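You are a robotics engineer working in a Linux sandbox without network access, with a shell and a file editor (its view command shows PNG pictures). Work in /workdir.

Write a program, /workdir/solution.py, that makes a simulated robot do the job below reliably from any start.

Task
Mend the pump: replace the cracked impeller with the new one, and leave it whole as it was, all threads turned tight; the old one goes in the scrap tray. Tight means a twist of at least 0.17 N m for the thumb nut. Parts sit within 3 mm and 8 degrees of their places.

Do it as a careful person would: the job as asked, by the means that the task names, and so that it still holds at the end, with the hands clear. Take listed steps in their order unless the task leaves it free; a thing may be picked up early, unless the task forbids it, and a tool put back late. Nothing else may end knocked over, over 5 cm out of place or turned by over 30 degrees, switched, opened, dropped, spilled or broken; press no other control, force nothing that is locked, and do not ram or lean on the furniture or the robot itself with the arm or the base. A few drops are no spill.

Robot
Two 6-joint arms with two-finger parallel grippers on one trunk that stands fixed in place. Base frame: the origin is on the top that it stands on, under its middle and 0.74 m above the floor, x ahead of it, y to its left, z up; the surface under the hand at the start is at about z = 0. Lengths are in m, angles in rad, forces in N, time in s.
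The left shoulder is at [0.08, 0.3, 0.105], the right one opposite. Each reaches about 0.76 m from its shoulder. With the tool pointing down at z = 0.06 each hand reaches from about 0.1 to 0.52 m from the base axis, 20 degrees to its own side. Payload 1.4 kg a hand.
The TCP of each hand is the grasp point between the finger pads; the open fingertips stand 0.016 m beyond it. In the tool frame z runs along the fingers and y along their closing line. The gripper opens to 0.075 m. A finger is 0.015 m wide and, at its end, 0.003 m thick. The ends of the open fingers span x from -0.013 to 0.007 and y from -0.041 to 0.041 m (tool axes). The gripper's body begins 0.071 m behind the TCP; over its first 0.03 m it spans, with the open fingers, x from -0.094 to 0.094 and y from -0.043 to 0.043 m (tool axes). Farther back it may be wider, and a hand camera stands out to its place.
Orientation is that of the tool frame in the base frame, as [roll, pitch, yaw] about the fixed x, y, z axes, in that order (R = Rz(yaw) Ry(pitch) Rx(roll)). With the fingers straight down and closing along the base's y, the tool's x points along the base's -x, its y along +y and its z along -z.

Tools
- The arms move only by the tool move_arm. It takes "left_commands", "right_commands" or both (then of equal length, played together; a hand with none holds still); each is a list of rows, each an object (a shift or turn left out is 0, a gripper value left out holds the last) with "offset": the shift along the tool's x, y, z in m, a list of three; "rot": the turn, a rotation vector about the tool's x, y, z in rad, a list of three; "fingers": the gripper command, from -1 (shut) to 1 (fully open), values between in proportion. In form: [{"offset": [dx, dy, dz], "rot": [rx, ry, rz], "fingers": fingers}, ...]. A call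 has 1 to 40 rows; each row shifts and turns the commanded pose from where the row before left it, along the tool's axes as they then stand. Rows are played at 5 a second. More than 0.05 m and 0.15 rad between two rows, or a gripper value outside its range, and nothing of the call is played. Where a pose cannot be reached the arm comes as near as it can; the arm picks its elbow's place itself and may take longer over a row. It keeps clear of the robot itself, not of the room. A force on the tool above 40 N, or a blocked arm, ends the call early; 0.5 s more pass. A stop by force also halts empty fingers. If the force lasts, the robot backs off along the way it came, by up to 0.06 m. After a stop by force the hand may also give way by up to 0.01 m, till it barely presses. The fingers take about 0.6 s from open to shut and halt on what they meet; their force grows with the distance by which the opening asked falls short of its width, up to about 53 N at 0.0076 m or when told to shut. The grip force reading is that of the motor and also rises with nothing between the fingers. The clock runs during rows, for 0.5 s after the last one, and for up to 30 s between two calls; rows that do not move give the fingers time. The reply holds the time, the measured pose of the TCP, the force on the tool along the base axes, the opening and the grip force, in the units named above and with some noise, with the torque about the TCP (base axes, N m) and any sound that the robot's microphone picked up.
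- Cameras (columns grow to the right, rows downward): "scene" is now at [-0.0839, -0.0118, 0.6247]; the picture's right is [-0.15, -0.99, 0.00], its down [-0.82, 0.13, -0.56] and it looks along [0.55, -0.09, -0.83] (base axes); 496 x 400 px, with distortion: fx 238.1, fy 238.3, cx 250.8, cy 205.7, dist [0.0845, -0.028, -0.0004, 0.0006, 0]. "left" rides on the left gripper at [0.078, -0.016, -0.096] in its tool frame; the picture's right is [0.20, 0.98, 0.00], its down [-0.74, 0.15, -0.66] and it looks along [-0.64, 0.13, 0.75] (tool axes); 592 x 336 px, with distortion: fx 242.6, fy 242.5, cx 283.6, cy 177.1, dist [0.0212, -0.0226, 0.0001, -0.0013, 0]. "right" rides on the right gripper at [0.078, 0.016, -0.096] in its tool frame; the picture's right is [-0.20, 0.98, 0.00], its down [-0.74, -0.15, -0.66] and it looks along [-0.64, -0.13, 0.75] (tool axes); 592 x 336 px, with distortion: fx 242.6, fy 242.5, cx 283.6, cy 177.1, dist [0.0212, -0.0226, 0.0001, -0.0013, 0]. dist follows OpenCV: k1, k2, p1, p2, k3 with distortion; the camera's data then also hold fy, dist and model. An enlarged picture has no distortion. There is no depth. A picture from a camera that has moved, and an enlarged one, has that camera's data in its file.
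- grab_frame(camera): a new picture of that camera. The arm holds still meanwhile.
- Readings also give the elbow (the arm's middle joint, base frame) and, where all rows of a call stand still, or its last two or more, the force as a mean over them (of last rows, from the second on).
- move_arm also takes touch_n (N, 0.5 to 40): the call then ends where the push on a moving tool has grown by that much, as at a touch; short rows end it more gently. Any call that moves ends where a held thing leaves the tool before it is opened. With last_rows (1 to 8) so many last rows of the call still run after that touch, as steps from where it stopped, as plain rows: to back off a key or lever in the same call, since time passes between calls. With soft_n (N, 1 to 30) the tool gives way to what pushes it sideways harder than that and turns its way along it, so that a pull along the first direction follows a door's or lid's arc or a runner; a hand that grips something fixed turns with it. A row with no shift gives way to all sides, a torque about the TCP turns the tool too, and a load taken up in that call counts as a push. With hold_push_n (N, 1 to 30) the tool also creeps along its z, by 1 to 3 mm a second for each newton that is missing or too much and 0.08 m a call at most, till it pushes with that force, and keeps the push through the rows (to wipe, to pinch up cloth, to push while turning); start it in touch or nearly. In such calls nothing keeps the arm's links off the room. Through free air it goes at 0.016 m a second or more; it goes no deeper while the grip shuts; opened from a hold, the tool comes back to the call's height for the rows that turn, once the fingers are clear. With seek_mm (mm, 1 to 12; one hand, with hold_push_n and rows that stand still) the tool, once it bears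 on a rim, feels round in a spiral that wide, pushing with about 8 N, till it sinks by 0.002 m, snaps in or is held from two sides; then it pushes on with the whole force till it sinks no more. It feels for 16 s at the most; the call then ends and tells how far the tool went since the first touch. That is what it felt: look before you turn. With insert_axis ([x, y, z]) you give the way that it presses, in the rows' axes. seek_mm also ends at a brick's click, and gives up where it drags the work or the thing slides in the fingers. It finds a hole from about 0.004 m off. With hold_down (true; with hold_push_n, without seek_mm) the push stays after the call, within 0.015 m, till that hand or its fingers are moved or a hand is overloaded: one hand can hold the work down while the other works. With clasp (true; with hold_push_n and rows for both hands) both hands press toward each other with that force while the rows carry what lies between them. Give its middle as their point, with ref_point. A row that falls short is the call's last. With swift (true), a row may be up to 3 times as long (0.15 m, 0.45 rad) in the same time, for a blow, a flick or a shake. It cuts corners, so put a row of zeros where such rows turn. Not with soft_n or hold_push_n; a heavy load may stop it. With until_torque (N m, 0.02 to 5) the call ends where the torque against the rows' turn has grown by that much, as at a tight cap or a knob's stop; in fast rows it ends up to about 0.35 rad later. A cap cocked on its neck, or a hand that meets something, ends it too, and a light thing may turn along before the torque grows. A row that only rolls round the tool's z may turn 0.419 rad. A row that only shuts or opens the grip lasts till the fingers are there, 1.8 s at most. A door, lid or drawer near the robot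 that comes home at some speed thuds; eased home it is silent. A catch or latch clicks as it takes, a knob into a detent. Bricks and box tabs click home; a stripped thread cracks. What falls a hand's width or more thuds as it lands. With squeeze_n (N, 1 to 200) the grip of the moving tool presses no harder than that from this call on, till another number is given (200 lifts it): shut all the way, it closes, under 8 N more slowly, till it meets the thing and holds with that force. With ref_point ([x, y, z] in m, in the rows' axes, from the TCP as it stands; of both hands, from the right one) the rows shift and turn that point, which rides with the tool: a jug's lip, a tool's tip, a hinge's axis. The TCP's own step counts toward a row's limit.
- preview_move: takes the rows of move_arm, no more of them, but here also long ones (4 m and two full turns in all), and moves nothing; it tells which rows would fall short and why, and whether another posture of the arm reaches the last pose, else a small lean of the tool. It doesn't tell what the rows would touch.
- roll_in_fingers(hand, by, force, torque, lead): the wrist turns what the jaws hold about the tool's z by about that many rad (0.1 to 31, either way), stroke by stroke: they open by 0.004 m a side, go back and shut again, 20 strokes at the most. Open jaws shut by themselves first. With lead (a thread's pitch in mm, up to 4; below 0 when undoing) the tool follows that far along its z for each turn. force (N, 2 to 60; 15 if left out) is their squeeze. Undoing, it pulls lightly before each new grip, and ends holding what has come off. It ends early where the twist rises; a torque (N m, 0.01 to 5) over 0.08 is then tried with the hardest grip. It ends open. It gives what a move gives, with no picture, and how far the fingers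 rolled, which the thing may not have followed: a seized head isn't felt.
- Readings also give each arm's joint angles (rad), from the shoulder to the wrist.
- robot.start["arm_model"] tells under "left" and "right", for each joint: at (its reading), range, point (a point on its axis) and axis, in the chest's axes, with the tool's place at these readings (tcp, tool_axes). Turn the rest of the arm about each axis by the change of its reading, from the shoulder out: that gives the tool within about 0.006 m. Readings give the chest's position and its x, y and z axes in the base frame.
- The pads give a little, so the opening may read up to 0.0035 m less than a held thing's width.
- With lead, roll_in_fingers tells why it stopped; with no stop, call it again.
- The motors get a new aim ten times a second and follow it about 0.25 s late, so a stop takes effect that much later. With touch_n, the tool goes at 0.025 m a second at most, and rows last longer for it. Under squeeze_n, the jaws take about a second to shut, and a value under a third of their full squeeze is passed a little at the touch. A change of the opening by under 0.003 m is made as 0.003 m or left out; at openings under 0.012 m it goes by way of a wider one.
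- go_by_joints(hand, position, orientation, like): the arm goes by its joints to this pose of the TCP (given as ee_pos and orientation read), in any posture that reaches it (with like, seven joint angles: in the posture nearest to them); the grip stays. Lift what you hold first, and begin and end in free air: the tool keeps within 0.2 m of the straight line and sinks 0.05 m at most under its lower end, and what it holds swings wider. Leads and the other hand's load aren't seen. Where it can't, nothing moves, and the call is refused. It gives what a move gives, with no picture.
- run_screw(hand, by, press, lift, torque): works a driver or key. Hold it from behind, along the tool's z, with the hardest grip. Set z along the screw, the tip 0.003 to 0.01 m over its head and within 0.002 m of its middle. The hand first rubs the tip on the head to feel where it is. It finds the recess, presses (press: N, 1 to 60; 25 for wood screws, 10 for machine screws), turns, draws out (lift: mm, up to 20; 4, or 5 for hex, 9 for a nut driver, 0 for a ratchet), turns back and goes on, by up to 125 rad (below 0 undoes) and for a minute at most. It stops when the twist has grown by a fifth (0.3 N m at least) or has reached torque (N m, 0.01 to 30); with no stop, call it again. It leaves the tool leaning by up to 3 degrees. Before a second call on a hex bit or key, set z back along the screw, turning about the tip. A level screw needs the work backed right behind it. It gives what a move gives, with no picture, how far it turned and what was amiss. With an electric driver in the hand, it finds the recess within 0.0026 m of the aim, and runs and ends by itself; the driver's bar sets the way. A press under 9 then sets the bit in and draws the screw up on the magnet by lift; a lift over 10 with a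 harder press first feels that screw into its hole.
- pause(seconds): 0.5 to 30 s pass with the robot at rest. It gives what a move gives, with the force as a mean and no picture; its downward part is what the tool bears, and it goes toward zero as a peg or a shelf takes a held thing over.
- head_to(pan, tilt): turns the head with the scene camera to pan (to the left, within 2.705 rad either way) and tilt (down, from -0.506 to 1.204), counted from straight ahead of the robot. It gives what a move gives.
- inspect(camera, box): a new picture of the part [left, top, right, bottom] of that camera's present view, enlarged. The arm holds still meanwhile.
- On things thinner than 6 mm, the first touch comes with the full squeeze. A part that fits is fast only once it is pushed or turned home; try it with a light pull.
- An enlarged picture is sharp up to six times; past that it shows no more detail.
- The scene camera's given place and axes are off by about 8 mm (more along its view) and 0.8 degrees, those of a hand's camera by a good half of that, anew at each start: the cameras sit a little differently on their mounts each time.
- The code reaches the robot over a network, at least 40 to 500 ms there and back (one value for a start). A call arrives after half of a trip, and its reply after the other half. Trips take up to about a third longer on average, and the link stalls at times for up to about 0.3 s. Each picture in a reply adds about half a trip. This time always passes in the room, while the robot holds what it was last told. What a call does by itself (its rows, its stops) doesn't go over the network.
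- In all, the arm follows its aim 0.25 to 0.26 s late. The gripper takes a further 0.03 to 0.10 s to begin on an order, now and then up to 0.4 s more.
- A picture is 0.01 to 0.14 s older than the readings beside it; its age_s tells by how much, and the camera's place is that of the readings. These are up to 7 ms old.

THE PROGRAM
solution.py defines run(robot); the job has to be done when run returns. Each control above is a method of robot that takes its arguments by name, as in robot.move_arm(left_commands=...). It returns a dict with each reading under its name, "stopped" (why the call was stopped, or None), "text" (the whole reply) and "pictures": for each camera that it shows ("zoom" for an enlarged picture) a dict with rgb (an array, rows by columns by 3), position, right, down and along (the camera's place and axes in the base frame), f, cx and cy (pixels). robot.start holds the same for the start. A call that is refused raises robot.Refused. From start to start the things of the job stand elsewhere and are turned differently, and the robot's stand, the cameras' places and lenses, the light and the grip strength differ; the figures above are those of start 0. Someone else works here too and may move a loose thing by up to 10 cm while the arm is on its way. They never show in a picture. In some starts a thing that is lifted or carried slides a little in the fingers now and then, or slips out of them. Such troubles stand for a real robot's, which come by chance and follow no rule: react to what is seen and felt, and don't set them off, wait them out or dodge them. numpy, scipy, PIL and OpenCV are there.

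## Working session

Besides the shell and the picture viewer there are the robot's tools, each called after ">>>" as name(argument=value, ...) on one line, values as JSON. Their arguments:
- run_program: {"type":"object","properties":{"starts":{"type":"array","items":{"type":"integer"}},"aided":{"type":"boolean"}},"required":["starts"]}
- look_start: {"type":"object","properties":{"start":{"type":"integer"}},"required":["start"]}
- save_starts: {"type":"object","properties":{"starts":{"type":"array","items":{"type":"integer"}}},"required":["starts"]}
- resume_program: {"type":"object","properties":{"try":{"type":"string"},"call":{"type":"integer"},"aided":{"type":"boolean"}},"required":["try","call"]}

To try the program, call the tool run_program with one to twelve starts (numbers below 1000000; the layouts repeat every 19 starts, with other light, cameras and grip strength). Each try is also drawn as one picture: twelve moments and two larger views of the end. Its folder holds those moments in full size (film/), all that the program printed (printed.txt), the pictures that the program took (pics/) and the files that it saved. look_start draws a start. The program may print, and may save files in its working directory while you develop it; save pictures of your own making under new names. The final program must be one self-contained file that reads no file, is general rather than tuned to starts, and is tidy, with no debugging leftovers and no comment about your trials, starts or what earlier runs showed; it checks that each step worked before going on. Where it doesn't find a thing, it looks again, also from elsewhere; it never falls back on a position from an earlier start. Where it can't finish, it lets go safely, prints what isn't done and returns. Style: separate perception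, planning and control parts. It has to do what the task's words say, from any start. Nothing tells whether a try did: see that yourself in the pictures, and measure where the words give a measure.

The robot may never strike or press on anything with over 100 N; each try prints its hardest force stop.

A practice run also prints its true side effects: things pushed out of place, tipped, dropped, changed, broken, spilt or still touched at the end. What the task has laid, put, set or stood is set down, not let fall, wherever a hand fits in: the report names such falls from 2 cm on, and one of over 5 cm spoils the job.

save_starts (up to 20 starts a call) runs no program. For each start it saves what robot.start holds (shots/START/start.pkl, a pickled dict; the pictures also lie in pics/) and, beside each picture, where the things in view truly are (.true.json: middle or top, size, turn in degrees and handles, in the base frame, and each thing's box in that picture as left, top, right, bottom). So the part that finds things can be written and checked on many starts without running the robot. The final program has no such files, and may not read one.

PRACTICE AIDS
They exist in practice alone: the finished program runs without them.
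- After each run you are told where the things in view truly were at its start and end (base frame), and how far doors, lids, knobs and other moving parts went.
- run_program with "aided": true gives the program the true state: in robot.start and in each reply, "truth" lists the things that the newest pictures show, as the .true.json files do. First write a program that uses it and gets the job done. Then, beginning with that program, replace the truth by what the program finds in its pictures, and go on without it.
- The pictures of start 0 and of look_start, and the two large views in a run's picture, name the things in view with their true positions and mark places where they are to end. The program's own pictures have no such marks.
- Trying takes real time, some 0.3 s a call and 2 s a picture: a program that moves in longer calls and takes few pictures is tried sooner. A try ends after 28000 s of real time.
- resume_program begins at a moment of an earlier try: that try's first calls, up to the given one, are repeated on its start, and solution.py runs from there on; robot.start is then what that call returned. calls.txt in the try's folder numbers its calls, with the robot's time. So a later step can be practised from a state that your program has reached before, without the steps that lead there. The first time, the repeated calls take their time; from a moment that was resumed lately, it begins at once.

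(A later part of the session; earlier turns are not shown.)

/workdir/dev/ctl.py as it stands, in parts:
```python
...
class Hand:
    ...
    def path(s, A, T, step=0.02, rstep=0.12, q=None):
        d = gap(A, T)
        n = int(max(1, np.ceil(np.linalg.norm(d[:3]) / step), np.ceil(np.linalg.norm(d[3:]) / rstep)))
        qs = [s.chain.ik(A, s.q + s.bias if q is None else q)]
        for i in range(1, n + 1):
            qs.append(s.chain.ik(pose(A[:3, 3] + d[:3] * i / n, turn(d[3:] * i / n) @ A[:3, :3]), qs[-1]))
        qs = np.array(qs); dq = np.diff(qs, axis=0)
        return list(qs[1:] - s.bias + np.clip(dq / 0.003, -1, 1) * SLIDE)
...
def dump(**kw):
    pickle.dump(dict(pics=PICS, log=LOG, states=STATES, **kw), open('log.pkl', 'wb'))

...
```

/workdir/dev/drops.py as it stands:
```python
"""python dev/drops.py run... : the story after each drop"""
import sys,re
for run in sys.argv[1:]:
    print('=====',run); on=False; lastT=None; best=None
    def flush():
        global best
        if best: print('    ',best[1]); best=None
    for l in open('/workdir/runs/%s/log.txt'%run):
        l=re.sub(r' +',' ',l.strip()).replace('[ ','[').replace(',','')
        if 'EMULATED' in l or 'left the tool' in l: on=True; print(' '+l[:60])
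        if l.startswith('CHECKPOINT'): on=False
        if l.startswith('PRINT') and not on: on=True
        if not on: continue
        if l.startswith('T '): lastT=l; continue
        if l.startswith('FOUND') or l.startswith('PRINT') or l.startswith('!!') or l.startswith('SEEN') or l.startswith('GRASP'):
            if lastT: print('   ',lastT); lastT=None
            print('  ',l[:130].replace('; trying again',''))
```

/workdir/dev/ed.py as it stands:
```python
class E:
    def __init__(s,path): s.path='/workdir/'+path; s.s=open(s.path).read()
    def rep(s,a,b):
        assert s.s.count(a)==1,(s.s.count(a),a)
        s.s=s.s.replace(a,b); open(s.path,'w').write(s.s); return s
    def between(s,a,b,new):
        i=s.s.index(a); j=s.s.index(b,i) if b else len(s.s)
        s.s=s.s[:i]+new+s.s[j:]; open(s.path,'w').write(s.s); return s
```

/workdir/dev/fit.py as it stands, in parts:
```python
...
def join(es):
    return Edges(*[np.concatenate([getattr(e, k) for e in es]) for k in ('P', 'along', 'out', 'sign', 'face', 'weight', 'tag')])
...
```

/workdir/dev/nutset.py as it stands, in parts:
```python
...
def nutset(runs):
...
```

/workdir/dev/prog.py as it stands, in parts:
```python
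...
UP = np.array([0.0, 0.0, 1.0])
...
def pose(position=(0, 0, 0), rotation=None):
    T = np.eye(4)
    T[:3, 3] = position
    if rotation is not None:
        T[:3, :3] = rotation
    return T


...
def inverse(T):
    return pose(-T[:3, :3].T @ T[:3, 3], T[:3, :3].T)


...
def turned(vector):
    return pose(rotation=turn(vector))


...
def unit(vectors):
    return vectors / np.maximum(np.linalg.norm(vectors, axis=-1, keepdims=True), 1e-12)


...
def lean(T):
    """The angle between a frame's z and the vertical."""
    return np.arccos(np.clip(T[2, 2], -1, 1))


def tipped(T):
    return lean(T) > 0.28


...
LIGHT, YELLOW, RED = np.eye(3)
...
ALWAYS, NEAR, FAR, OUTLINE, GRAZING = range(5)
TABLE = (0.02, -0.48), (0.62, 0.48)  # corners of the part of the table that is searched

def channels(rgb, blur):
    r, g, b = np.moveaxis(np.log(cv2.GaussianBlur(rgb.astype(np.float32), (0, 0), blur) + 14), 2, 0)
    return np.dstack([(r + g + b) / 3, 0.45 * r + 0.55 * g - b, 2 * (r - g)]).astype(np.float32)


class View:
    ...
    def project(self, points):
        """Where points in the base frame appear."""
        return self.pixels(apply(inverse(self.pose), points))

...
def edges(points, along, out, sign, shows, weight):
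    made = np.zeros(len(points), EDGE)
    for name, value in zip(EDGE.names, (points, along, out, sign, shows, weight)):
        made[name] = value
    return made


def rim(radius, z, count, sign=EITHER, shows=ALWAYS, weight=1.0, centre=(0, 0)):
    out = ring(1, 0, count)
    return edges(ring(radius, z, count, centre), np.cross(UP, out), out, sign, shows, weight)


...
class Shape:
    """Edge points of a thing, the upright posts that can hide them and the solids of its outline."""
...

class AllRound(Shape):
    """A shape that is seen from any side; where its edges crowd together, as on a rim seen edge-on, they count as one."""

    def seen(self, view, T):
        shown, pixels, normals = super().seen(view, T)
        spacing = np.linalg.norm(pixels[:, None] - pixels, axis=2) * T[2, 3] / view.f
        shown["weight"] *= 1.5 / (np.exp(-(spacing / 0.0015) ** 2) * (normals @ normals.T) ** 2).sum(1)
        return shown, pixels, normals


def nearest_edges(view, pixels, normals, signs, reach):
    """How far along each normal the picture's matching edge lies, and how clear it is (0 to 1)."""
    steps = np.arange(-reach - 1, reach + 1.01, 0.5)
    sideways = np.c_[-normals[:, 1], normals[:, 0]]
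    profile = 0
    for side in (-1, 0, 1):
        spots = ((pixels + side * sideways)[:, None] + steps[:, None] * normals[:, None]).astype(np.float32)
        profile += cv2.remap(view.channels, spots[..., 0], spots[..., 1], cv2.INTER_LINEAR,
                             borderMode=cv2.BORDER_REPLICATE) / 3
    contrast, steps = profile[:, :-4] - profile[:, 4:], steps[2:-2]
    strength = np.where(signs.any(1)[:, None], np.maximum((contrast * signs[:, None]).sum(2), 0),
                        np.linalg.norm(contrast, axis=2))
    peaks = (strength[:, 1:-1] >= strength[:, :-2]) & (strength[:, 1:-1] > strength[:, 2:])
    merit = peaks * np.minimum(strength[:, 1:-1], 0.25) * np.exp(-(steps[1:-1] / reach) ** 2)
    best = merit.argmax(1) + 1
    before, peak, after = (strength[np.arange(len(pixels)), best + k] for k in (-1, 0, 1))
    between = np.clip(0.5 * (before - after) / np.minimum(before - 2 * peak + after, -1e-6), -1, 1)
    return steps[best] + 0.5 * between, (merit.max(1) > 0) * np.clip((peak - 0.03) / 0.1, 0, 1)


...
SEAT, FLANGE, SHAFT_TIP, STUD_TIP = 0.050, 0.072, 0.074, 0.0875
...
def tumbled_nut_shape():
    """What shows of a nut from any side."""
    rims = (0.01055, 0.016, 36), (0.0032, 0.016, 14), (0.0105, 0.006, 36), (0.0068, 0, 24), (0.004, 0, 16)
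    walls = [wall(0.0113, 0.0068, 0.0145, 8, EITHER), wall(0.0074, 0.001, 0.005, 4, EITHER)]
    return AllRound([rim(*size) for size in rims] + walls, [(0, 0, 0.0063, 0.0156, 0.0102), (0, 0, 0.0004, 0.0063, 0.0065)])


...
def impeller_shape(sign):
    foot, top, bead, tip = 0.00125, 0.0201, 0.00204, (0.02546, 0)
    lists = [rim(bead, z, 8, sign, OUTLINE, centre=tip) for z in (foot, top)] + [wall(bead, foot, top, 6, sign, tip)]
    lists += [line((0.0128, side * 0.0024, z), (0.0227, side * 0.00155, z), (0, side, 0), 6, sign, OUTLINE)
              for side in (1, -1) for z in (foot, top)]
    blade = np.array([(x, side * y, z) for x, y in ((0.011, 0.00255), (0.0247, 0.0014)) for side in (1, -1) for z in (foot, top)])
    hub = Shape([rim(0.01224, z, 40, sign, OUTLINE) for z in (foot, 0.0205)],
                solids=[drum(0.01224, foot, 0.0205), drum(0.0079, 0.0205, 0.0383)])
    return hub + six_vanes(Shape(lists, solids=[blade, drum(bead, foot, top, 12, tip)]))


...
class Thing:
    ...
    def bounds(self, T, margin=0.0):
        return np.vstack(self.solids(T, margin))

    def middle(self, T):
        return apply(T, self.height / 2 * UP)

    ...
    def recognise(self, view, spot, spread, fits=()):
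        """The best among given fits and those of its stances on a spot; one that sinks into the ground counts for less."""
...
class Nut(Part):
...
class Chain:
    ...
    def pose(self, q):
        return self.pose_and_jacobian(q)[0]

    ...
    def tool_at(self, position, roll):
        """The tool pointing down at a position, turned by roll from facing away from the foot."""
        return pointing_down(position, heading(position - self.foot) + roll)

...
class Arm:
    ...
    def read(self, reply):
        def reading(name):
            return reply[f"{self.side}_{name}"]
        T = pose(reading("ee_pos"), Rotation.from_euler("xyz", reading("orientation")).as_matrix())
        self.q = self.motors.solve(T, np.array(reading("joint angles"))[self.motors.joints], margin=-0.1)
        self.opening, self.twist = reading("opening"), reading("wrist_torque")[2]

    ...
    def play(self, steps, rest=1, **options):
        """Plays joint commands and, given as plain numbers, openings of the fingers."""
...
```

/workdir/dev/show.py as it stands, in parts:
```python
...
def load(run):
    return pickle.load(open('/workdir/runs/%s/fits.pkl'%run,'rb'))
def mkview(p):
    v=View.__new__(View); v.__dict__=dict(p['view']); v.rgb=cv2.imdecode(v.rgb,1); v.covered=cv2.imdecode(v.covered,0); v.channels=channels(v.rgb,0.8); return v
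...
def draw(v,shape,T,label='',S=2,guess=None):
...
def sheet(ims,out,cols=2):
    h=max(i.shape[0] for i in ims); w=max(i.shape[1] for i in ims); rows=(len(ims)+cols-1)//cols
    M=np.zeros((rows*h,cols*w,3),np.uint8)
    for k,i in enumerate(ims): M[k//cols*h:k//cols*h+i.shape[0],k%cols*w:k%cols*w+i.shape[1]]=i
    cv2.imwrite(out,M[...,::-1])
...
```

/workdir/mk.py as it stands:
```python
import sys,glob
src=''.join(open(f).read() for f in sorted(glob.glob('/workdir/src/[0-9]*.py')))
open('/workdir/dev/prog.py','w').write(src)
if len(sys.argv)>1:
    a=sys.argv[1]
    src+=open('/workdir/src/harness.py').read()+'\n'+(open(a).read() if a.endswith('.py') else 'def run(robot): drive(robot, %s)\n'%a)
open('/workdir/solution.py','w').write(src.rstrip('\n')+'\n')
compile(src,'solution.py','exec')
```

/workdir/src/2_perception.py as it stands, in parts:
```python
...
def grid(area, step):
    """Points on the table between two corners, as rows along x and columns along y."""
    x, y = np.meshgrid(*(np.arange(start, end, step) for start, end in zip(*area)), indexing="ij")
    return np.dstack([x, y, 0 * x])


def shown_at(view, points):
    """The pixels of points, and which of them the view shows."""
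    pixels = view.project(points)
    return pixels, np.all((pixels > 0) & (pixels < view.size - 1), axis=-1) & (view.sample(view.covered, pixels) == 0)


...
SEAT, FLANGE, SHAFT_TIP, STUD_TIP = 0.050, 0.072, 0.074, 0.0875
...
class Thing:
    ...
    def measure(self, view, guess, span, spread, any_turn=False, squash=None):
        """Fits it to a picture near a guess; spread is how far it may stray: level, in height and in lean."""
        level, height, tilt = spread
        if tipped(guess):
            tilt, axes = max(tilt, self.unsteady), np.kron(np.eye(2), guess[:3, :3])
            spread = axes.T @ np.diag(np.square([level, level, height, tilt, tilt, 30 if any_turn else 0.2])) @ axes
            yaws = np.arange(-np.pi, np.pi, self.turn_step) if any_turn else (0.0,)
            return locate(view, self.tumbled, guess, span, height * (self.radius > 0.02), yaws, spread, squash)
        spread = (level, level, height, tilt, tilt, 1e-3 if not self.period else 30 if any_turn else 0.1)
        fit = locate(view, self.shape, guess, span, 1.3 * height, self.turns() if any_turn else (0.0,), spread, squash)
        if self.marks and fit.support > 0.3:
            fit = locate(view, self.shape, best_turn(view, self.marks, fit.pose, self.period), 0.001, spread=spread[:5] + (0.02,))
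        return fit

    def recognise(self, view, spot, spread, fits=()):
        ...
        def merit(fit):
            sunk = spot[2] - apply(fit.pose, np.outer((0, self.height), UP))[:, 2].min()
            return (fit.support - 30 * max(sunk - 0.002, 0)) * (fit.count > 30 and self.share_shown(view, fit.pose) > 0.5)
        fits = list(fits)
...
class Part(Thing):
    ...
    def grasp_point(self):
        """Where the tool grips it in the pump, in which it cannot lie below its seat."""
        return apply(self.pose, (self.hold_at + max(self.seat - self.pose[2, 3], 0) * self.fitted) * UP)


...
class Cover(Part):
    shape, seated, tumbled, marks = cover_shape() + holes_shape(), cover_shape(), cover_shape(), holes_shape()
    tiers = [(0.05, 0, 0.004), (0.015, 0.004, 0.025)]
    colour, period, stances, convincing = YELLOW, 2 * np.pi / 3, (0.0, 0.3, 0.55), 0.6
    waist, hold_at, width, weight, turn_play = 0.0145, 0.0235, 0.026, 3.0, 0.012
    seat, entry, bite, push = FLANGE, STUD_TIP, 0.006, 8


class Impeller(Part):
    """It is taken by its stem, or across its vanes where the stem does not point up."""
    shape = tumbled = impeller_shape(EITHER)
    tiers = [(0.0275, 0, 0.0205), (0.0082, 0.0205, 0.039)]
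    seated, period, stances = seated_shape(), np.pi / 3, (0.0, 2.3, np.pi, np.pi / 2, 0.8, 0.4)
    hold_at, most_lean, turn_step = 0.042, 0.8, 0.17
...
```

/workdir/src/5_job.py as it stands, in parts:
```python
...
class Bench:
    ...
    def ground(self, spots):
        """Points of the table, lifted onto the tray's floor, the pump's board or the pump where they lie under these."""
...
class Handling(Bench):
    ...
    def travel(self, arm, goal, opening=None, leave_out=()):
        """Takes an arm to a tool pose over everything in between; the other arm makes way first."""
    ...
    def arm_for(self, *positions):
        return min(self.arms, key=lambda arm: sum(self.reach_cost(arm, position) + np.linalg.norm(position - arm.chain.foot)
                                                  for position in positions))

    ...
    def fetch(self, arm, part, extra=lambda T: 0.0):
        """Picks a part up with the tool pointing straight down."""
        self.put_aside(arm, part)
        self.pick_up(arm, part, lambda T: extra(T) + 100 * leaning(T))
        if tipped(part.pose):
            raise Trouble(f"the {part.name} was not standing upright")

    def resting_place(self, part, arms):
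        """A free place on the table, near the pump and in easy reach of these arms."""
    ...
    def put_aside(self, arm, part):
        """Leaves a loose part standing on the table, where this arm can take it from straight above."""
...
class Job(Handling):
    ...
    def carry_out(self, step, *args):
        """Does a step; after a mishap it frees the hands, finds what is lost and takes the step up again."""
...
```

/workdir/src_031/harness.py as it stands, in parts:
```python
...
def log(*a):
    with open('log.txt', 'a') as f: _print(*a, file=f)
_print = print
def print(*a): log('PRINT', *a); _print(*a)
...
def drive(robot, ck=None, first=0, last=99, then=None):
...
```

View /tmp/a.png

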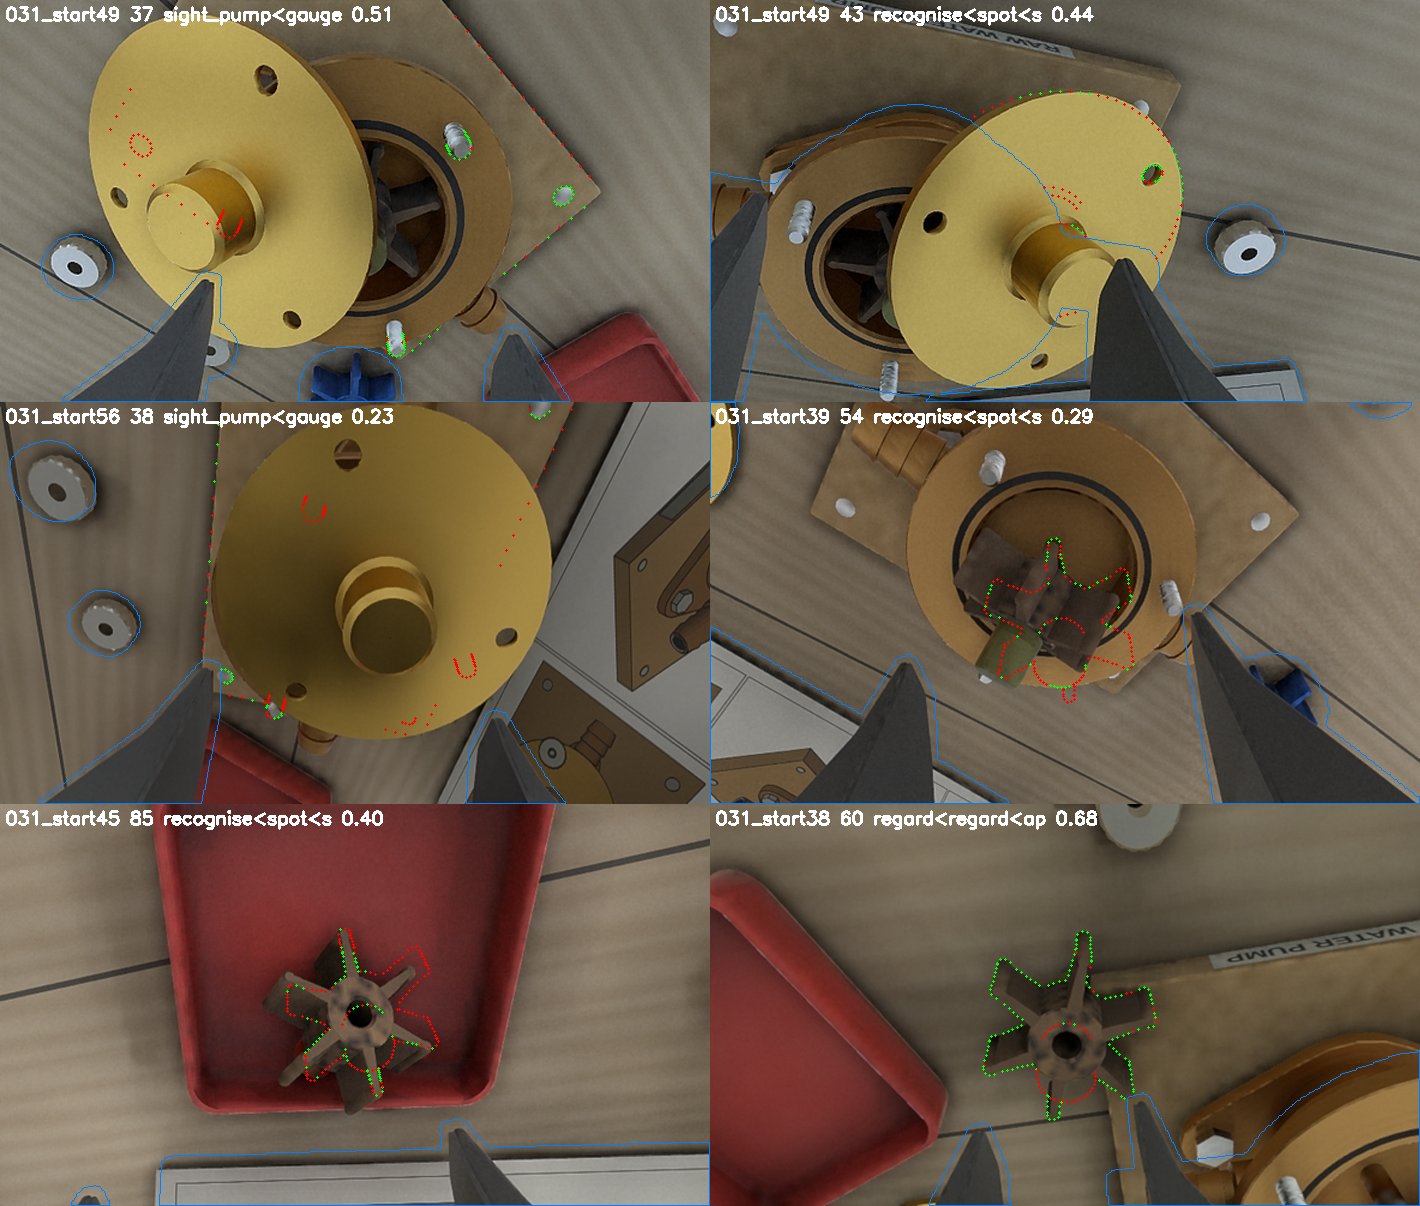

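```bash
cd /workdir && cat > dev/reval.py <<'E'
import sys,time
sys.path.insert(0,'/workdir/dev')
from show import *
from multiprocessing import Pool
cv2.setNumThreads(1)
CASES=[('031_start49',37,Cover,(.268,.04,FLANGE)),('031_start49',37,Cover,(.288,.004,FLANGE)),('031_start56',38,Cover,(.334,.046,FLANGE)),('031_start39',54,Impeller,(.28,-.05,FLANGE)),('031_start45',85,Impeller,(.30,-.275,.004)),('031_start45',82,Impeller,(.306,-.277,.004)),('031_start38',60,Impeller,(.277,-.135,0)),('031_start38',59,Impeller,(.277,-.135,0)),
 ('031_start48',142,Nut,(.155,.105,0)),('031_start48',147,Nut,(.155,.105,0)),('031_start54',189,Nut,(.151,-.002,0)),('031_start54',392,Nut,(.151,-.002,0))]
def work(c):
    run,k,cls,spot=c; v=mkview(load(run)[k]); th=cls('x'); th.upset=True; t=time.time(); out=[]; m=th.measure
    def meas(*a,**kw):
        f=m(*a,**kw); out.append('%.2f@%d'%(f.support,np.degrees(lean(f.pose)))); return f
    th.measure=meas
    f=th.recognise(v,np.array(spot),(0.03,0.0005,0.004) if v.pose[2,3]>.5 else (0.03,0.01,0.06))
    print(run[-2:],k,' '.join(out),'-> %.2f'%f.support,int(np.degrees(lean(f.pose))),(th.middle(f.pose)*1000).round(),'%.0fs'%(time.time()-t),flush=True)
    c=th.middle(f.pose); px=v.project(c); r=v.f*1.5*th.radius/np.linalg.norm(v.pose[:3,3]-c); S=150/r
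    return cv2.getRectSubPix(draw(v,th.tumbled if tipped(f.pose) else th.shape,f.pose,S=S),(300,300),tuple(map(float,px*S)))
if __name__=='__main__':
    sheet(Pool(2).map(work,CASES,1),'/tmp/a.png',4)
E
python dev/reval.py
```

```text
49 37 0.23@3 0.85@22 -> 0.85 22 [268.  46.  88.] 4s
49 37 0.25@1 0.07@6 0.11@32 -> 0.11 32 [301.  23. 107.] 6s
56 38 0.73@2 0.44@3 0.21@35 -> 0.73 2 [340.  61. 100.] 7s
39 54 0.28@3 0.47@130 0.23@175 0.32@88 0.69@47 0.59@41 -> 0.69 47 [291. -54.  89.] 39s
45 85 0.39@1 0.82@131 0.33@176 0.38@81 0.78@48 0.39@21 -> 0.82 131 [ 304. -280.   21.] 38s
45 82 0.35@0 0.84@132 0.42@173 0.30@89 0.79@48 0.71@28 -> 0.84 132 [ 302. -274.   25.] 14s
38 60 0.67@0 0.31@131 0.73@179 0.41@93 0.37@52 0.39@17 -> 0.73 179 [ 278. -135.   18.] 39s
38 59 0.63@2 0.36@137 0.70@178 0.27@92 0.37@40 0.31@23 -> 0.70 178 [ 278. -135.   19.] 30s
48 142 0.58@0 0.48@56 0.46@85 0.59@174 0.38@17 -> 0.59 174 [155. 105.  12.] 2s
48 147 0.58@4 0.41@52 0.32@92 0.49@178 0.43@23 -> 0.53 4 [152. 108.   4.] 2s
54 189 0.32@0 0.25@46 0.34@85 0.22@177 0.22@22 -> 0.34 85 [148. -10.  13.] 2s
54 392 0.21@3 0.26@50 0.40@85 0.20@173 0.23@21 -> 0.40 85 [148.  -9.  14.] 2s
```

View /tmp/a.png

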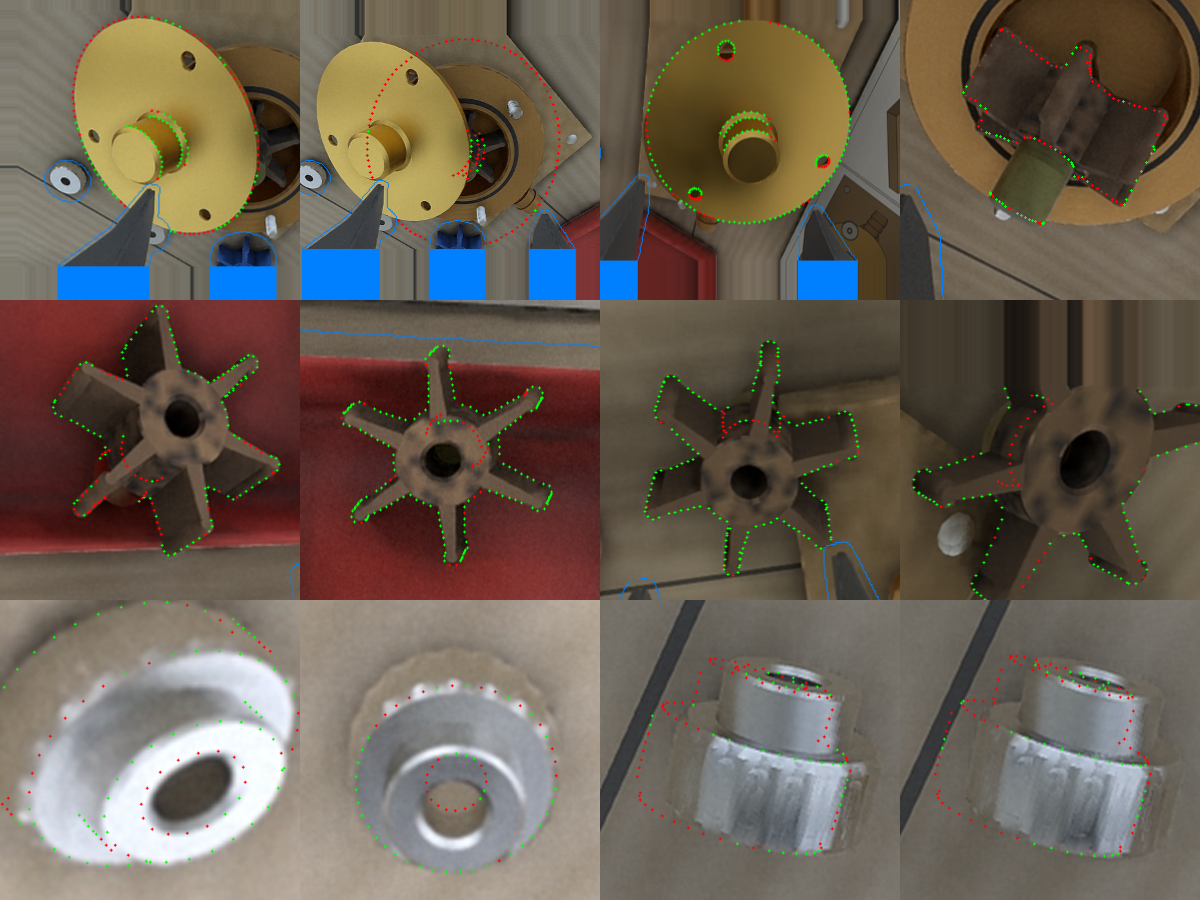

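```bash
cd /workdir && cat dev/nutset.py && cat > /tmp/e.py <<'EOF'
import sys; sys.path.insert(0,'/workdir/dev')
from ed import E
p=E('src/2_perception.py')
p.between('class AllRound(Shape):','def nearest_edges','''class Polished(Shape):
    """A turned shape with its faces toward its ends. An edge counts for little unless a surface beside
    it mirrors the room rather than the table; edges that crowd together in the picture count as one."""

    def seen(self, view, T):
        shown, pixels, normals = super().seen(view, T)
        sight, up = unit(inverse(T)[:3, 3] - shown["at"]), view.pose[2, :3] @ T[:3, :3]
        faces = np.outer(np.sign(shown["at"][:, 2] - self.edges["at"][:, 2].mean() - 0.002), UP) * (shown["shows"] != GRAZING)[:, None]
        rising = [2 * (sight * normal).sum(1).clip(0) * (normal @ up) - sight @ up for normal in (shown["out"], faces)]
        spacing = np.linalg.norm(pixels[:, None] - pixels, axis=2) * T[2, 3] / view.f
        crowd = (np.exp(-(spacing / 0.0015) ** 2) * (normals @ normals.T) ** 2).sum(1)
        shown["weight"] *= np.where(np.maximum(*rising) > -0.1, 1.5, DULL) / crowd
        return shown, pixels, normals


''')
p.rep("return AllRound([rim","return Polished([rim")
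p.rep("TABLE = (0.02","DULL = 0.5\nTABLE = (0.02")
p.rep('''    hub = Shape([rim(0.01224, z, 40, sign, OUTLINE) for z in (foot, 0.0205)],
                solids=[''','''    hub = Shape([rim(0.01224, z, 40, sign, OUTLINE) for z in (foot, 0.0205)] + [rim(0.0045, foot, 24, -LIGHT)],
                [(0, 0, foot + 0.0003, 0.02, 0.0115)], [''')
EOF
python /tmp/e.py; python mk.py; cat > dev/nuteval.py <<'E'
"""python dev/nuteval.py out DULL runs..."""
import sys,pickle,time
sys.path.insert(0,'/workdir/dev')
from nutset import *
import prog
from multiprocessing import Pool
cv2.setNumThreads(1); prog.DULL=float(sys.argv[2])
def work(run):
    out=[]; nut=Nut('n'); nut.upset=True; seen=set()
    for s in nutset([run]):
        if s['maybe'] and not s['label']: continue
        key=s['view'].rgb[::16,::16].tobytes()
        if key in seen: continue
        seen.add(key); spread=(0.03,0.0005,0.004) if s['head'] else (0.03,0.01,0.06)
        spot=nut.middle(s['guess']); spot[2]=nut.bounds(s['guess'])[:,2].min()
        if s['label'] and s['true'][2]<.014: spot[2]=0
        f=nut.recognise(s['view'],spot,spread)
        out.append(dict(run=run,k=s['k'],label=s['label'],tilt=s['tilt'],head=s['head'],sup=f.support,lean=np.degrees(lean(f.pose)),err=np.linalg.norm(nut.middle(f.pose)-s['true'])))
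    return out
if __name__=='__main__':
    R=sum(Pool(2).map(work,sys.argv[3:],1),[]); pickle.dump(R,open(sys.argv[1],'wb'))
E
cat > dev/nutrep.py <<'E'
import pickle,sys,numpy as np
for f in sys.argv[1:]:
    R=pickle.load(open(f,'rb')); pos=[r for r in R if r['label']]; neg=[r for r in R if not r['label']]; print('==',f)
    for t in (0,22,52,90,180):
        P=sorted([r for r in pos if abs(r['tilt']-t)<12],key=lambda r:r['sup'])
        print(t,len(P),' '.join('%s%.2f'%('' if abs(r['lean']-r['tilt'])<20 and r['err']<.013 else '[%s:%d>%d]'%(r['run'][-2:],r['k'],r['lean']),r['sup']) for r in P[:14]))
    print('neg',len(neg),' '.join('[%s:%d>%d]%.2f'%(r['run'][-2:],r['k'],r['lean'],r['sup']) for r in sorted(neg,key=lambda r:-r['sup'])[:12]))
E
```

```text
"""labelled zoom views of the nut searches of some runs"""
import sys,re
sys.path.insert(0,'/workdir/dev')
from show import *
def nutset(runs):
    out=[]
    for run in runs:
        P=load(run); job=None; T=None; cover=None; on=False; prev=None
        pump=[p for p in P if p['tag'].startswith('find_pump') and p['support']>.4 and len(p['edges'])>30000][-1]['fit']
        pump=[p for p in P if p['tag'].startswith('sight_pump')][0]['guess']
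        for l in open('/workdir/runs/%s/log.txt'%run):
            m=re.search(r'T (thumb nut|pump cover) \((.*)\) (\S+) (\S+)',l)
            if m:
                c=np.array(eval(m.group(2)))
                if m.group(1)=='pump cover': cover=c if cover is None else cover
                else: T=c,float(m.group(4))
            if 'slipped' in l: on=True
            m=re.match(r' +fit (\d+) (spot|regard)<',l)
            if m and on:
                k=int(m.group(1)); p=P[k]
                if prev is not None and np.array_equal(prev['view']['rgb'],p['view']['rgb']): continue
                prev=p; c=T[0]+(pump[:3,3]-cover)*(1,1,0); v=mkview(p)
                g=apply(p['guess'],.008*UP); g[2]=p['guess'][2,3] if not tipped(p['guess']) else g[2]-.01
                seen=shown_at(v,c+ring(.008,0))[1].mean()
                near=np.linalg.norm(v.project(c)-v.project(g+.008*UP))*np.linalg.norm(v.pose[:3,3]-c)/v.f
                out.append(dict(run=run,k=k,kind=m.group(2),view=v,guess=pose(g),true=c,tilt=T[1],label=near<.024 and seen>.5,maybe=near<.045,head=v.pose[2,3]>.5))
    return out
if __name__=='__main__':
    S=nutset(sys.argv[1:]); print(len(S),sum(s['label'] for s in S),sum(s['maybe'] for s in S))
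    ims=[]
    for s in S:
        if s['label'] and s['tilt']>0:
            v=s['view']; px=v.project(s['true']); r=v.f*.025/np.linalg.norm(v.pose[:3,3]-s['true']); W=170; k=W/2/r
            im=cv2.getRectSubPix(draw(v,None,None,S=k),(W,W),tuple(map(float,px*k))); cv2.putText(im,'%s %d %s %d'%(s['run'][-2:],s['k'],s['kind'][0],s['tilt']),(4,16),0,.5,(255,255,0),2); ims.append(im)
    sheet(ims,'/tmp/a.png',9)
```

```bash
cd /workdir && python - <<'E'
import sys; sys.path.insert(0,'/workdir/dev')
from ed import E
E('dev/nutset.py').rep("(spot|regard)<',l)","(spot|regard|recognise<spot)<',l)").rep("                if prev is not None and","                if not p['posts'] or p['posts'][0][4] not in (.012,.0102) and 'recog' in l+'recog'*(run>'031'): continue\n                if prev is not None and")
E
R="029_start14 030_start20 030_start23 030_start26 030_start29 030_start32 030_start35 031_start38 031_start42 031_start48 031_start54 031_start55"; time python dev/nuteval.py /tmp/d15.pkl 1.5 $R; python dev/nutrep.py /tmp/d15.pkl
```

```text
Still running in the background as job /tmp/bash_jobs.1000/645ff899f7e1 (pid 11423).
```

```bash
cd /workdir && python - <<'E'
import sys; sys.path.insert(0,'/workdir/dev')
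from ed import E
p=E('src/2_perception.py')
p.rep("span, height * (self.radius > 0.02), yaws","span, 0.79 * height * (self.radius > 0.02), yaws")
p.rep('''    seat, entry, bite, push = FLANGE, STUD_TIP, 0.006, 8
''','''    seat, entry, bite, push = FLANGE, STUD_TIP, 0.006, 8

    def candidates(self, view, area, ground):
        """Its colour does not stand out against the pump, so places all over that are added."""
        spots = ground(grid(area, 0.028)).reshape(-1, 3)
        spots = spots[(spots[:, 2] >= FLANGE) & shown_at(view, spots)[1]]
        return super().candidates(view, area, ground) + [pose(spot + 0.004 * UP) for spot in spots]
''')
E
sleep 240; cat /tmp/bash_jobs.1000/645ff899f7e1/std*
```

```text
real	12m18.952s
user	22m8.439s
sys	0m7.758s
== /tmp/d15.pkl
0 46 0.58 0.62 0.67 0.68 0.72 [55:201>0]0.73 0.83 0.83 0.83 0.83 0.84 0.84 0.84 0.85
22 9 0.67 0.68 0.69 0.70 0.72 0.72 0.72 0.88 0.93
52 47 [42:379>88]0.23 [42:369>89]0.27 [42:186>89]0.27 [29:42>87]0.33 [42:474>1]0.37 0.39 0.41 [42:279>1]0.42 0.51 0.55 0.56 0.56 0.58 0.59
90 40 [54:490>53]0.30 0.37 0.38 0.40 0.40 0.42 0.43 0.46 0.48 0.48 0.48 0.48 0.48 0.49
180 16 0.56 0.62 0.63 [29:254>52]0.64 0.67 0.70 0.71 0.76 0.76 0.78 0.78 0.78 0.81 0.86
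neg 790 [54:68>0]0.98 [55:342>1]0.98 [55:301>0]0.98 [55:326>0]0.98 [48:138>0]0.95 [48:82>0]0.94 [48:100>0]0.92 [55:302>0]0.92 [55:343>0]0.89 [55:327>0]0.89 [29:99>23]0.88 [48:139>0]0.87
```

```bash
cd /workdir && cat > /tmp/cache.py <<'E'
import sys,pickle,re
sys.path.insert(0,'/workdir/dev')
from nutset import *
R=pickle.load(open('/tmp/d15.pkl','rb')); keep={}
for r in R:
    if r['label'] and (r['tilt']>0 or r['sup']<.84) or not r['label'] and r['sup']>.36: keep[r['run'],r['k']]=r
out=[]
for run in sorted({k[0] for k in keep}):
    txt=open('/workdir/runs/%s/log.txt'%run).read()
    nuts=np.array([eval(m) for m in re.findall(r'T thumb nut (\(.*?\))',txt)])
    for s in nutset([run]):
        if (run,s['k']) not in keep: continue
        if not s['label'] and (s['kind']=='regard' or keep[run,s['k']]['sup']>.6 and np.linalg.norm(nuts[:,:2]-s['guess'][:2,3],axis=1).min()<.03): continue
        v=s['view']; v.channels=None; out.append(s)
pickle.dump(out,open('/workdir/dev/nuts.pkl','wb')); print(len(out),sum(s['label'] for s in out))
E
python /tmp/cache.py; cat > dev/nuteval.py <<'E'
"""python dev/nuteval.py out 'python statement on prog' : uses dev/nuts.pkl"""
import sys,pickle,time
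sys.path.insert(0,'/workdir/dev')
from show import *
import prog
from multiprocessing import Pool
cv2.setNumThreads(1); exec(sys.argv[2],prog.__dict__)
def work(s):
    nut=Nut('n'); nut.upset=True; v=s['view']; v.channels=channels(v.rgb,.8)
    spot=nut.middle(s['guess']); spot[2]=nut.bounds(s['guess'])[:,2].min()
    if s['label'] and s['true'][2]<.014: spot[2]=0
    f=nut.recognise(v,spot,(0.03,0.0005,0.004) if s['head'] else (0.03,0.01,0.06))
    return dict(run=s['run'],k=s['k'],label=s['label'],tilt=s['tilt'],head=s['head'],sup=f.support,lean=np.degrees(lean(f.pose)),err=np.linalg.norm(nut.middle(f.pose)-s['true']))
if __name__=='__main__':
    pickle.dump(Pool(2).map(work,pickle.load(open('/workdir/dev/nuts.pkl','rb')),4),open(sys.argv[1],'wb'))
E
time python dev/nuteval.py /tmp/a.pkl 'DULL=1.5'; python dev/nuteval.py /tmp/b.pkl 'DULL=0.4'; python dev/nutrep.py /tmp/a.pkl /tmp/b.pkl
```

```text
344 123
Still running in the background as job /tmp/bash_jobs.1000/0e655dbd459f (pid 11575).
real	4m45.697s
user	9m13.743s
sys	0m7.865s
```

```bash
tail -n +2 /tmp/bash_jobs.1000/0e655dbd459f/stdout
```

```text
== /tmp/a.pkl
0 11 0.58 0.62 0.67 0.68 0.72 [55:201>0]0.73 0.83 0.83 0.83 0.83 0.84
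22 9 0.67 0.68 0.69 0.70 0.72 0.72 0.72 0.88 0.93
52 47 [42:379>88]0.23 [42:369>89]0.27 [42:186>89]0.27 [29:42>87]0.33 [42:474>1]0.37 0.39 0.41 [42:279>1]0.42 0.51 0.55 0.56 0.56 0.58 0.59
90 40 [54:490>53]0.30 0.37 0.38 0.40 0.40 0.42 0.43 0.46 0.48 0.48 0.48 0.48 0.48 0.49
180 16 0.56 0.62 0.63 [29:254>52]0.64 0.67 0.70 0.71 0.76 0.76 0.78 0.78 0.78 0.81 0.86
neg 221 [29:99>23]0.88 [14:43>92]0.57 [26:90>23]0.54 [14:55>4]0.53 [42:216>24]0.52 [42:334>2]0.52 [54:262>23]0.52 [54:815>23]0.51 [54:1295>23]0.51 [42:624>88]0.51 [54:630>23]0.51 [54:720>50]0.51
== /tmp/b.pkl
0 11 [55:254>22]0.58 0.62 0.67 0.68 [55:201>0]0.73 [35:97>46]0.73 0.83 0.83 0.83 0.83 0.84
22 9 0.67 0.69 0.70 0.70 0.73 0.75 0.77 0.88 0.93
52 47 [42:379>89]0.26 [42:369>89]0.35 [42:186>91]0.37 [42:279>91]0.47 [29:272>53]0.51 0.59 0.64 0.65 0.66 0.68 0.69 0.70 0.71 0.71
90 40 0.43 0.47 0.50 0.52 0.57 0.57 0.58 0.58 0.58 0.59 0.60 0.60 0.61 0.62
180 16 [48:148>0]0.53 0.59 0.60 0.63 0.65 0.66 0.73 0.73 0.80 0.80 0.82 0.87 0.87 0.91
neg 221 [29:99>23]0.88 [14:27>90]0.68 [42:231>23]0.62 [54:785>50]0.61 [54:740>51]0.60 [35:162>52]0.60 [54:645>90]0.58 [14:58>92]0.58 [14:54>91]0.57 [54:675>51]0.56 [42:274>87]0.56 [14:70>54]0.56
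```

```bash
cd /workdir && python - <<'E'
import sys; sys.path.insert(0,'/workdir/dev')
from ed import E
p=E('src/2_perception.py')
p.rep("DULL = 0.5\n","").rep("1.5, DULL) / crowd","1.5, 0.7) / crowd").rep("fit.support - 30 * max(sunk","fit.support - 50 * max(sunk")
E
cat > dev/x_imp.py <<'E'
def cycles(job):
    rng = np.random.default_rng(int(job.pump[0, 3] * 1e6)); part = job.new
    for k in range(3):
        arm = job.arm_for(part.grasp_point() + 0.02 * UP, job.pump[:3, 3] + 0.12 * UP)
        log('=== STEP', 20 + k, 'cycle'); state = []
        def step():
            if state: return job.put_aside(arm, part)
            job.fetch(arm, part); state.append(1)
            spot = job.resting_place(part, [arm])
            job.travel(arm, arm.chain.tool_at(spot + (0.09 + 0.04 * rng.random()) * UP, 0) @ turned([0, -0.9 - 0.5 * rng.random(), 0]))
            log('   EMULATED DROP'); arm.play([0.04, 0.04, 0.0])
        job.carry_out(step); log('CHECKPOINT cycle', job.head.robot.n); _print('cycle', k, 'done')
def run(robot):
    drive(robot, last=0, then=cycles)
E
python mk.py dev/x_imp.py
```

```text
(no output)
```

>>> run_program(starts=[57,59,60,64,70,72], aided=true)

```text
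start 57: the program ran to its end; ended at 562 s after 202 calls; force stops 0; side effects: none; picture: runs/032_start57/film.png
truly, at the start (base frame, m): new impeller middle [0.19, 0.096, 0.019], turned 63.0 degrees; pump cover middle [0.33, -0.048, 0.085], turned -90.0 degrees; thumb nut middle [0.371, -0.048, 0.084], turned -90.0 degrees; thumb nut middle [0.309, -0.012, 0.084], turned -90.0 degrees; thumb nut middle [0.31, -0.084, 0.084], turned -90.0 degrees; scrap top [0.282, -0.261, 0.004], turned -67.0 degrees; scrap tray middle [0.282, -0.261, 0.014], turned -67.0 degrees; pump leaflet middle [0.601, -0.173, 0.133], turned -90.0 degrees
truly, at the end (base frame, m): new impeller middle [0.194, -0.032, 0.019], turned 92.0 degrees; pump cover middle [0.33, -0.048, 0.085], turned -90.0 degrees; thumb nut middle [0.309, -0.012, 0.084], turned -90.0 degrees; scrap top [0.282, -0.261, 0.004], turned -67.0 degrees; scrap tray middle [0.282, -0.261, 0.014], turned -67.0 degrees; pump leaflet middle [0.601, -0.173, 0.133], turned -90.0 degrees
the new impeller slipped out of the fingers; trying again
cycle 0 done
the new impeller slipped out of the fingers; trying again
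cycle 1 done
the new impeller slipped out of the fingers; trying again
cycle 2 done

start 59: the program ran to its end; ended at 695 s after 214 calls; force stops 0; side effects: none; picture: runs/032_start59/film.png
truly, at the start (base frame, m): new impeller middle [0.173, 0.142, 0.019], turned -7.0 degrees; pump cover middle [0.33, 0.052, 0.085], turned -90.0 degrees; thumb nut middle [0.371, 0.052, 0.084], turned -90.0 degrees; thumb nut middle [0.309, 0.088, 0.084], turned -90.0 degrees; thumb nut middle [0.31, 0.016, 0.084], turned -90.0 degrees; scrap top [0.28, -0.129, 0.004], turned -96.0 degrees; scrap tray middle [0.28, -0.129, 0.014], turned -96.0 degrees; pump leaflet middle [0.605, 0.144, 0.133], turned -91.0 degrees
truly, at the end (base frame, m): new impeller middle [0.196, 0.05, 0.019], turned -158.0 degrees; pump cover middle [0.33, 0.052, 0.085], turned -90.0 degrees; thumb nut middle [0.371, 0.052, 0.084], turned -90.0 degrees; scrap top [0.281, -0.131, 0.004], turned -97.0 degrees; scrap tray middle [0.281, -0.131, 0.014], turned -97.0 degrees; pump leaflet middle [0.605, 0.144, 0.133], turned -91.0 degrees
the new impeller slipped out of the fingers; trying again
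cycle 0 done
the new impeller slipped out of the fingers; trying again
cycle 1 done
the new impeller slipped out of the fingers; trying again
cycle 2 done

start 60: the program ran to its end; ended at 544 s after 177 calls; force stops 0; side effects: none; picture: runs/032_start60/film.png
truly, at the start (base frame, m): new impeller middle [0.23, 0.26, 0.019], turned -157.0 degrees; pump cover middle [0.23, 0.052, 0.085], turned -90.0 degrees; thumb nut middle [0.271, 0.052, 0.084], turned -90.0 degrees; thumb nut middle [0.209, 0.088, 0.084], turned -90.0 degrees; thumb nut middle [0.21, 0.016, 0.084], turned -90.0 degrees; scrap top [0.251, -0.146, 0.004], turned -105.0 degrees; scrap tray middle [0.251, -0.146, 0.014], turned -105.0 degrees; pump leaflet middle [0.488, -0.061, 0.133], turned -102.0 degrees
truly, at the end (base frame, m): new impeller middle [0.27, 0.224, 0.019], turned 72.0 degrees; pump cover middle [0.23, 0.052, 0.085], turned -90.0 degrees; thumb nut middle [0.271, 0.052, 0.084], turned -90.0 degrees; thumb nut middle [0.21, 0.088, 0.084], turned -90.0 degrees; thumb nut middle [0.21, 0.016, 0.084], turned -90.0 degrees; scrap top [0.251, -0.146, 0.004], turned -105.0 degrees; scrap tray middle [0.251, -0.146, 0.014], turned -105.0 degrees; pump leaflet middle [0.488, -0.061, 0.133], turned -102.0 degrees
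the new impeller slipped out of the fingers; trying again
cycle 0 done
the new impeller slipped out of the fingers; trying again
cycle 1 done
the new impeller slipped out of the fingers; trying again
cycle 2 done

start 64: the program ran to its end; ended at 1628 s after 431 calls; force stops 0; side effects: none; picture: runs/032_start64/film.png
truly, at the start (base frame, m): new impeller middle [0.34, 0.152, 0.019], turned -116.0 degrees; pump cover middle [0.28, -0.048, 0.085], turned -90.0 degrees; thumb nut middle [0.321, -0.048, 0.084], turned -90.0 degrees; thumb nut middle [0.259, -0.012, 0.084], turned -90.0 degrees; thumb nut middle [0.26, -0.084, 0.084], turned -90.0 degrees; scrap top [0.28, -0.272, 0.004], turned -99.0 degrees; scrap tray middle [0.28, -0.272, 0.014], turned -99.0 degrees; pump leaflet middle [0.485, -0.172, 0.133], turned -100.0 degrees
truly, at the end (base frame, m): new impeller middle [0.166, -0.055, 0.024], turned -63.0 degrees; pump cover middle [0.28, -0.048, 0.085], turned -90.0 degrees; thumb nut middle [0.321, -0.048, 0.084], turned -90.0 degrees; thumb nut middle [0.259, -0.084, 0.084], turned -90.0 degrees; scrap top [0.28, -0.272, 0.004], turned -99.0 degrees; scrap tray middle [0.28, -0.272, 0.014], turned -99.0 degrees; pump leaflet middle [0.485, -0.172, 0.133], turned -100.0 degrees
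the new impeller slipped out of the fingers; trying again
the new impeller could not be picked up; trying again
the new impeller could not be picked up; trying again
the new impeller does not stand where it was put; trying again
the new impeller is no longer where it stood; trying again
the new impeller does not stand where it was put; trying again
the new impeller could not be picked up; trying again
step 0 ion.py", line 1669, in put_aside
    self.pick_up(carrier, part)
    ~~~~~~~~~~~~^^^^^^^^^^^^^^^
  File "solution.py", line 1607, in pick_up
    raise Lost(part, arm, "could not be picked up")
<run_path>.Lost: the new impeller could not be picked up

start 70: the program ran to its end; ended at 1297 s after 377 calls; force stops 0; side effects: none; picture: runs/032_start70/film.png
truly, at the start (base frame, m): new impeller middle [0.197, 0.198, 0.019], turned -48.0 degrees; pump cover middle [0.33, -0.048, 0.085], turned -90.0 degrees; thumb nut middle [0.371, -0.048, 0.084], turned -90.0 degrees; thumb nut middle [0.309, -0.012, 0.084], turned -90.0 degrees; thumb nut middle [0.31, -0.084, 0.084], turned -90.0 degrees; scrap top [0.305, -0.292, 0.004], turned -118.0 degrees; scrap tray middle [0.305, -0.292, 0.014], turned -118.0 degrees; pump leaflet middle [0.561, -0.084, 0.133], turned -100.0 degrees
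truly, at the end (base frame, m): new impeller middle [0.235, -0.132, 0.018], turned 27.0 degrees; pump cover middle [0.33, -0.048, 0.085], turned -90.0 degrees; thumb nut middle [0.371, -0.048, 0.084], turned -90.0 degrees; thumb nut middle [0.309, -0.012, 0.084], turned -90.0 degrees; thumb nut middle [0.31, -0.084, 0.084], turned -89.0 degrees; scrap top [0.305, -0.292, 0.004], turned -118.0 degrees; scrap tray middle [0.305, -0.292, 0.014], turned -118.0 degrees; pump leaflet middle [0.561, -0.084, 0.133], turned -100.0 degrees
the new impeller slipped out of the fingers; trying again
cycle 0 done
the new impeller slipped out of the fingers; trying again
cycle 1 done
the new impeller slipped out of the fingers; trying again
the new impeller could not be picked up; trying again
the new impeller could not be picked up; trying again
the new impeller could not be picked up; trying again
the new impeller could not be picked up; trying again
the new impeller could not be picked up; trying again
the new impeller could not be picked up; trying again
step 0 ion.py", line 1669, in put_aside
    self.pick_up(carrier, part)
    ~~~~~~~~~~~~^^^^^^^^^^^^^^^
  File "solution.py", line 1607, in pick_up
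    raise Lost(part, arm, "could not be picked up")
<run_path>.Lost: the new impeller could not be picked up

start 72: the program ran to its end; ended at 1201 s after 302 calls; force stops 0; side effects: none; picture: runs/032_start72/film.png
truly, at the start (base frame, m): new impeller middle [0.218, 0.215, 0.019], turned -125.0 degrees; pump cover middle [0.23, 0.052, 0.085], turned -90.0 degrees; thumb nut middle [0.271, 0.052, 0.084], turned -90.0 degrees; thumb nut middle [0.209, 0.088, 0.084], turned -90.0 degrees; thumb nut middle [0.21, 0.016, 0.084], turned -90.0 degrees; scrap top [0.164, -0.137, 0.004], turned -65.0 degrees; scrap tray middle [0.164, -0.137, 0.014], turned -65.0 degrees; pump leaflet middle [0.446, -0.077, 0.133], turned -101.0 degrees
truly, at the end (base frame, m): new impeller middle [0.237, 0.229, 0.019], turned -39.0 degrees; pump cover middle [0.23, 0.052, 0.085], turned -90.0 degrees; thumb nut middle [0.271, 0.052, 0.084], turned -90.0 degrees; thumb nut middle [0.209, 0.088, 0.084], turned -90.0 degrees; thumb nut middle [0.21, 0.016, 0.084], turned -90.0 degrees; scrap top [0.164, -0.137, 0.004], turned -65.0 degrees; scrap tray middle [0.164, -0.137, 0.014], turned -65.0 degrees; pump leaflet middle [0.446, -0.077, 0.133], turned -101.0 degrees
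the new impeller slipped out of the fingers; trying again
cycle 0 done
the new impeller slipped out of the fingers; trying again
the new impeller could not be picked up; trying again
the new impeller could not be picked up; trying again
cycle 1 done
the new impeller slipped out of the fingers; trying again
cycle 2 done
```

```bash
cd /workdir; python dev/drops.py 032_start70 032_start64 | grep -v "^   !!" | sed -E 's/new impeller//; s/^ +//' | cut -c1-80 | awk 'BEGIN{n=0} /=====/{n=0} {n++} n<46' | paste - - | column -t -s$'\t' | cut -c1-150
```

```text
bash: column: command not found
```

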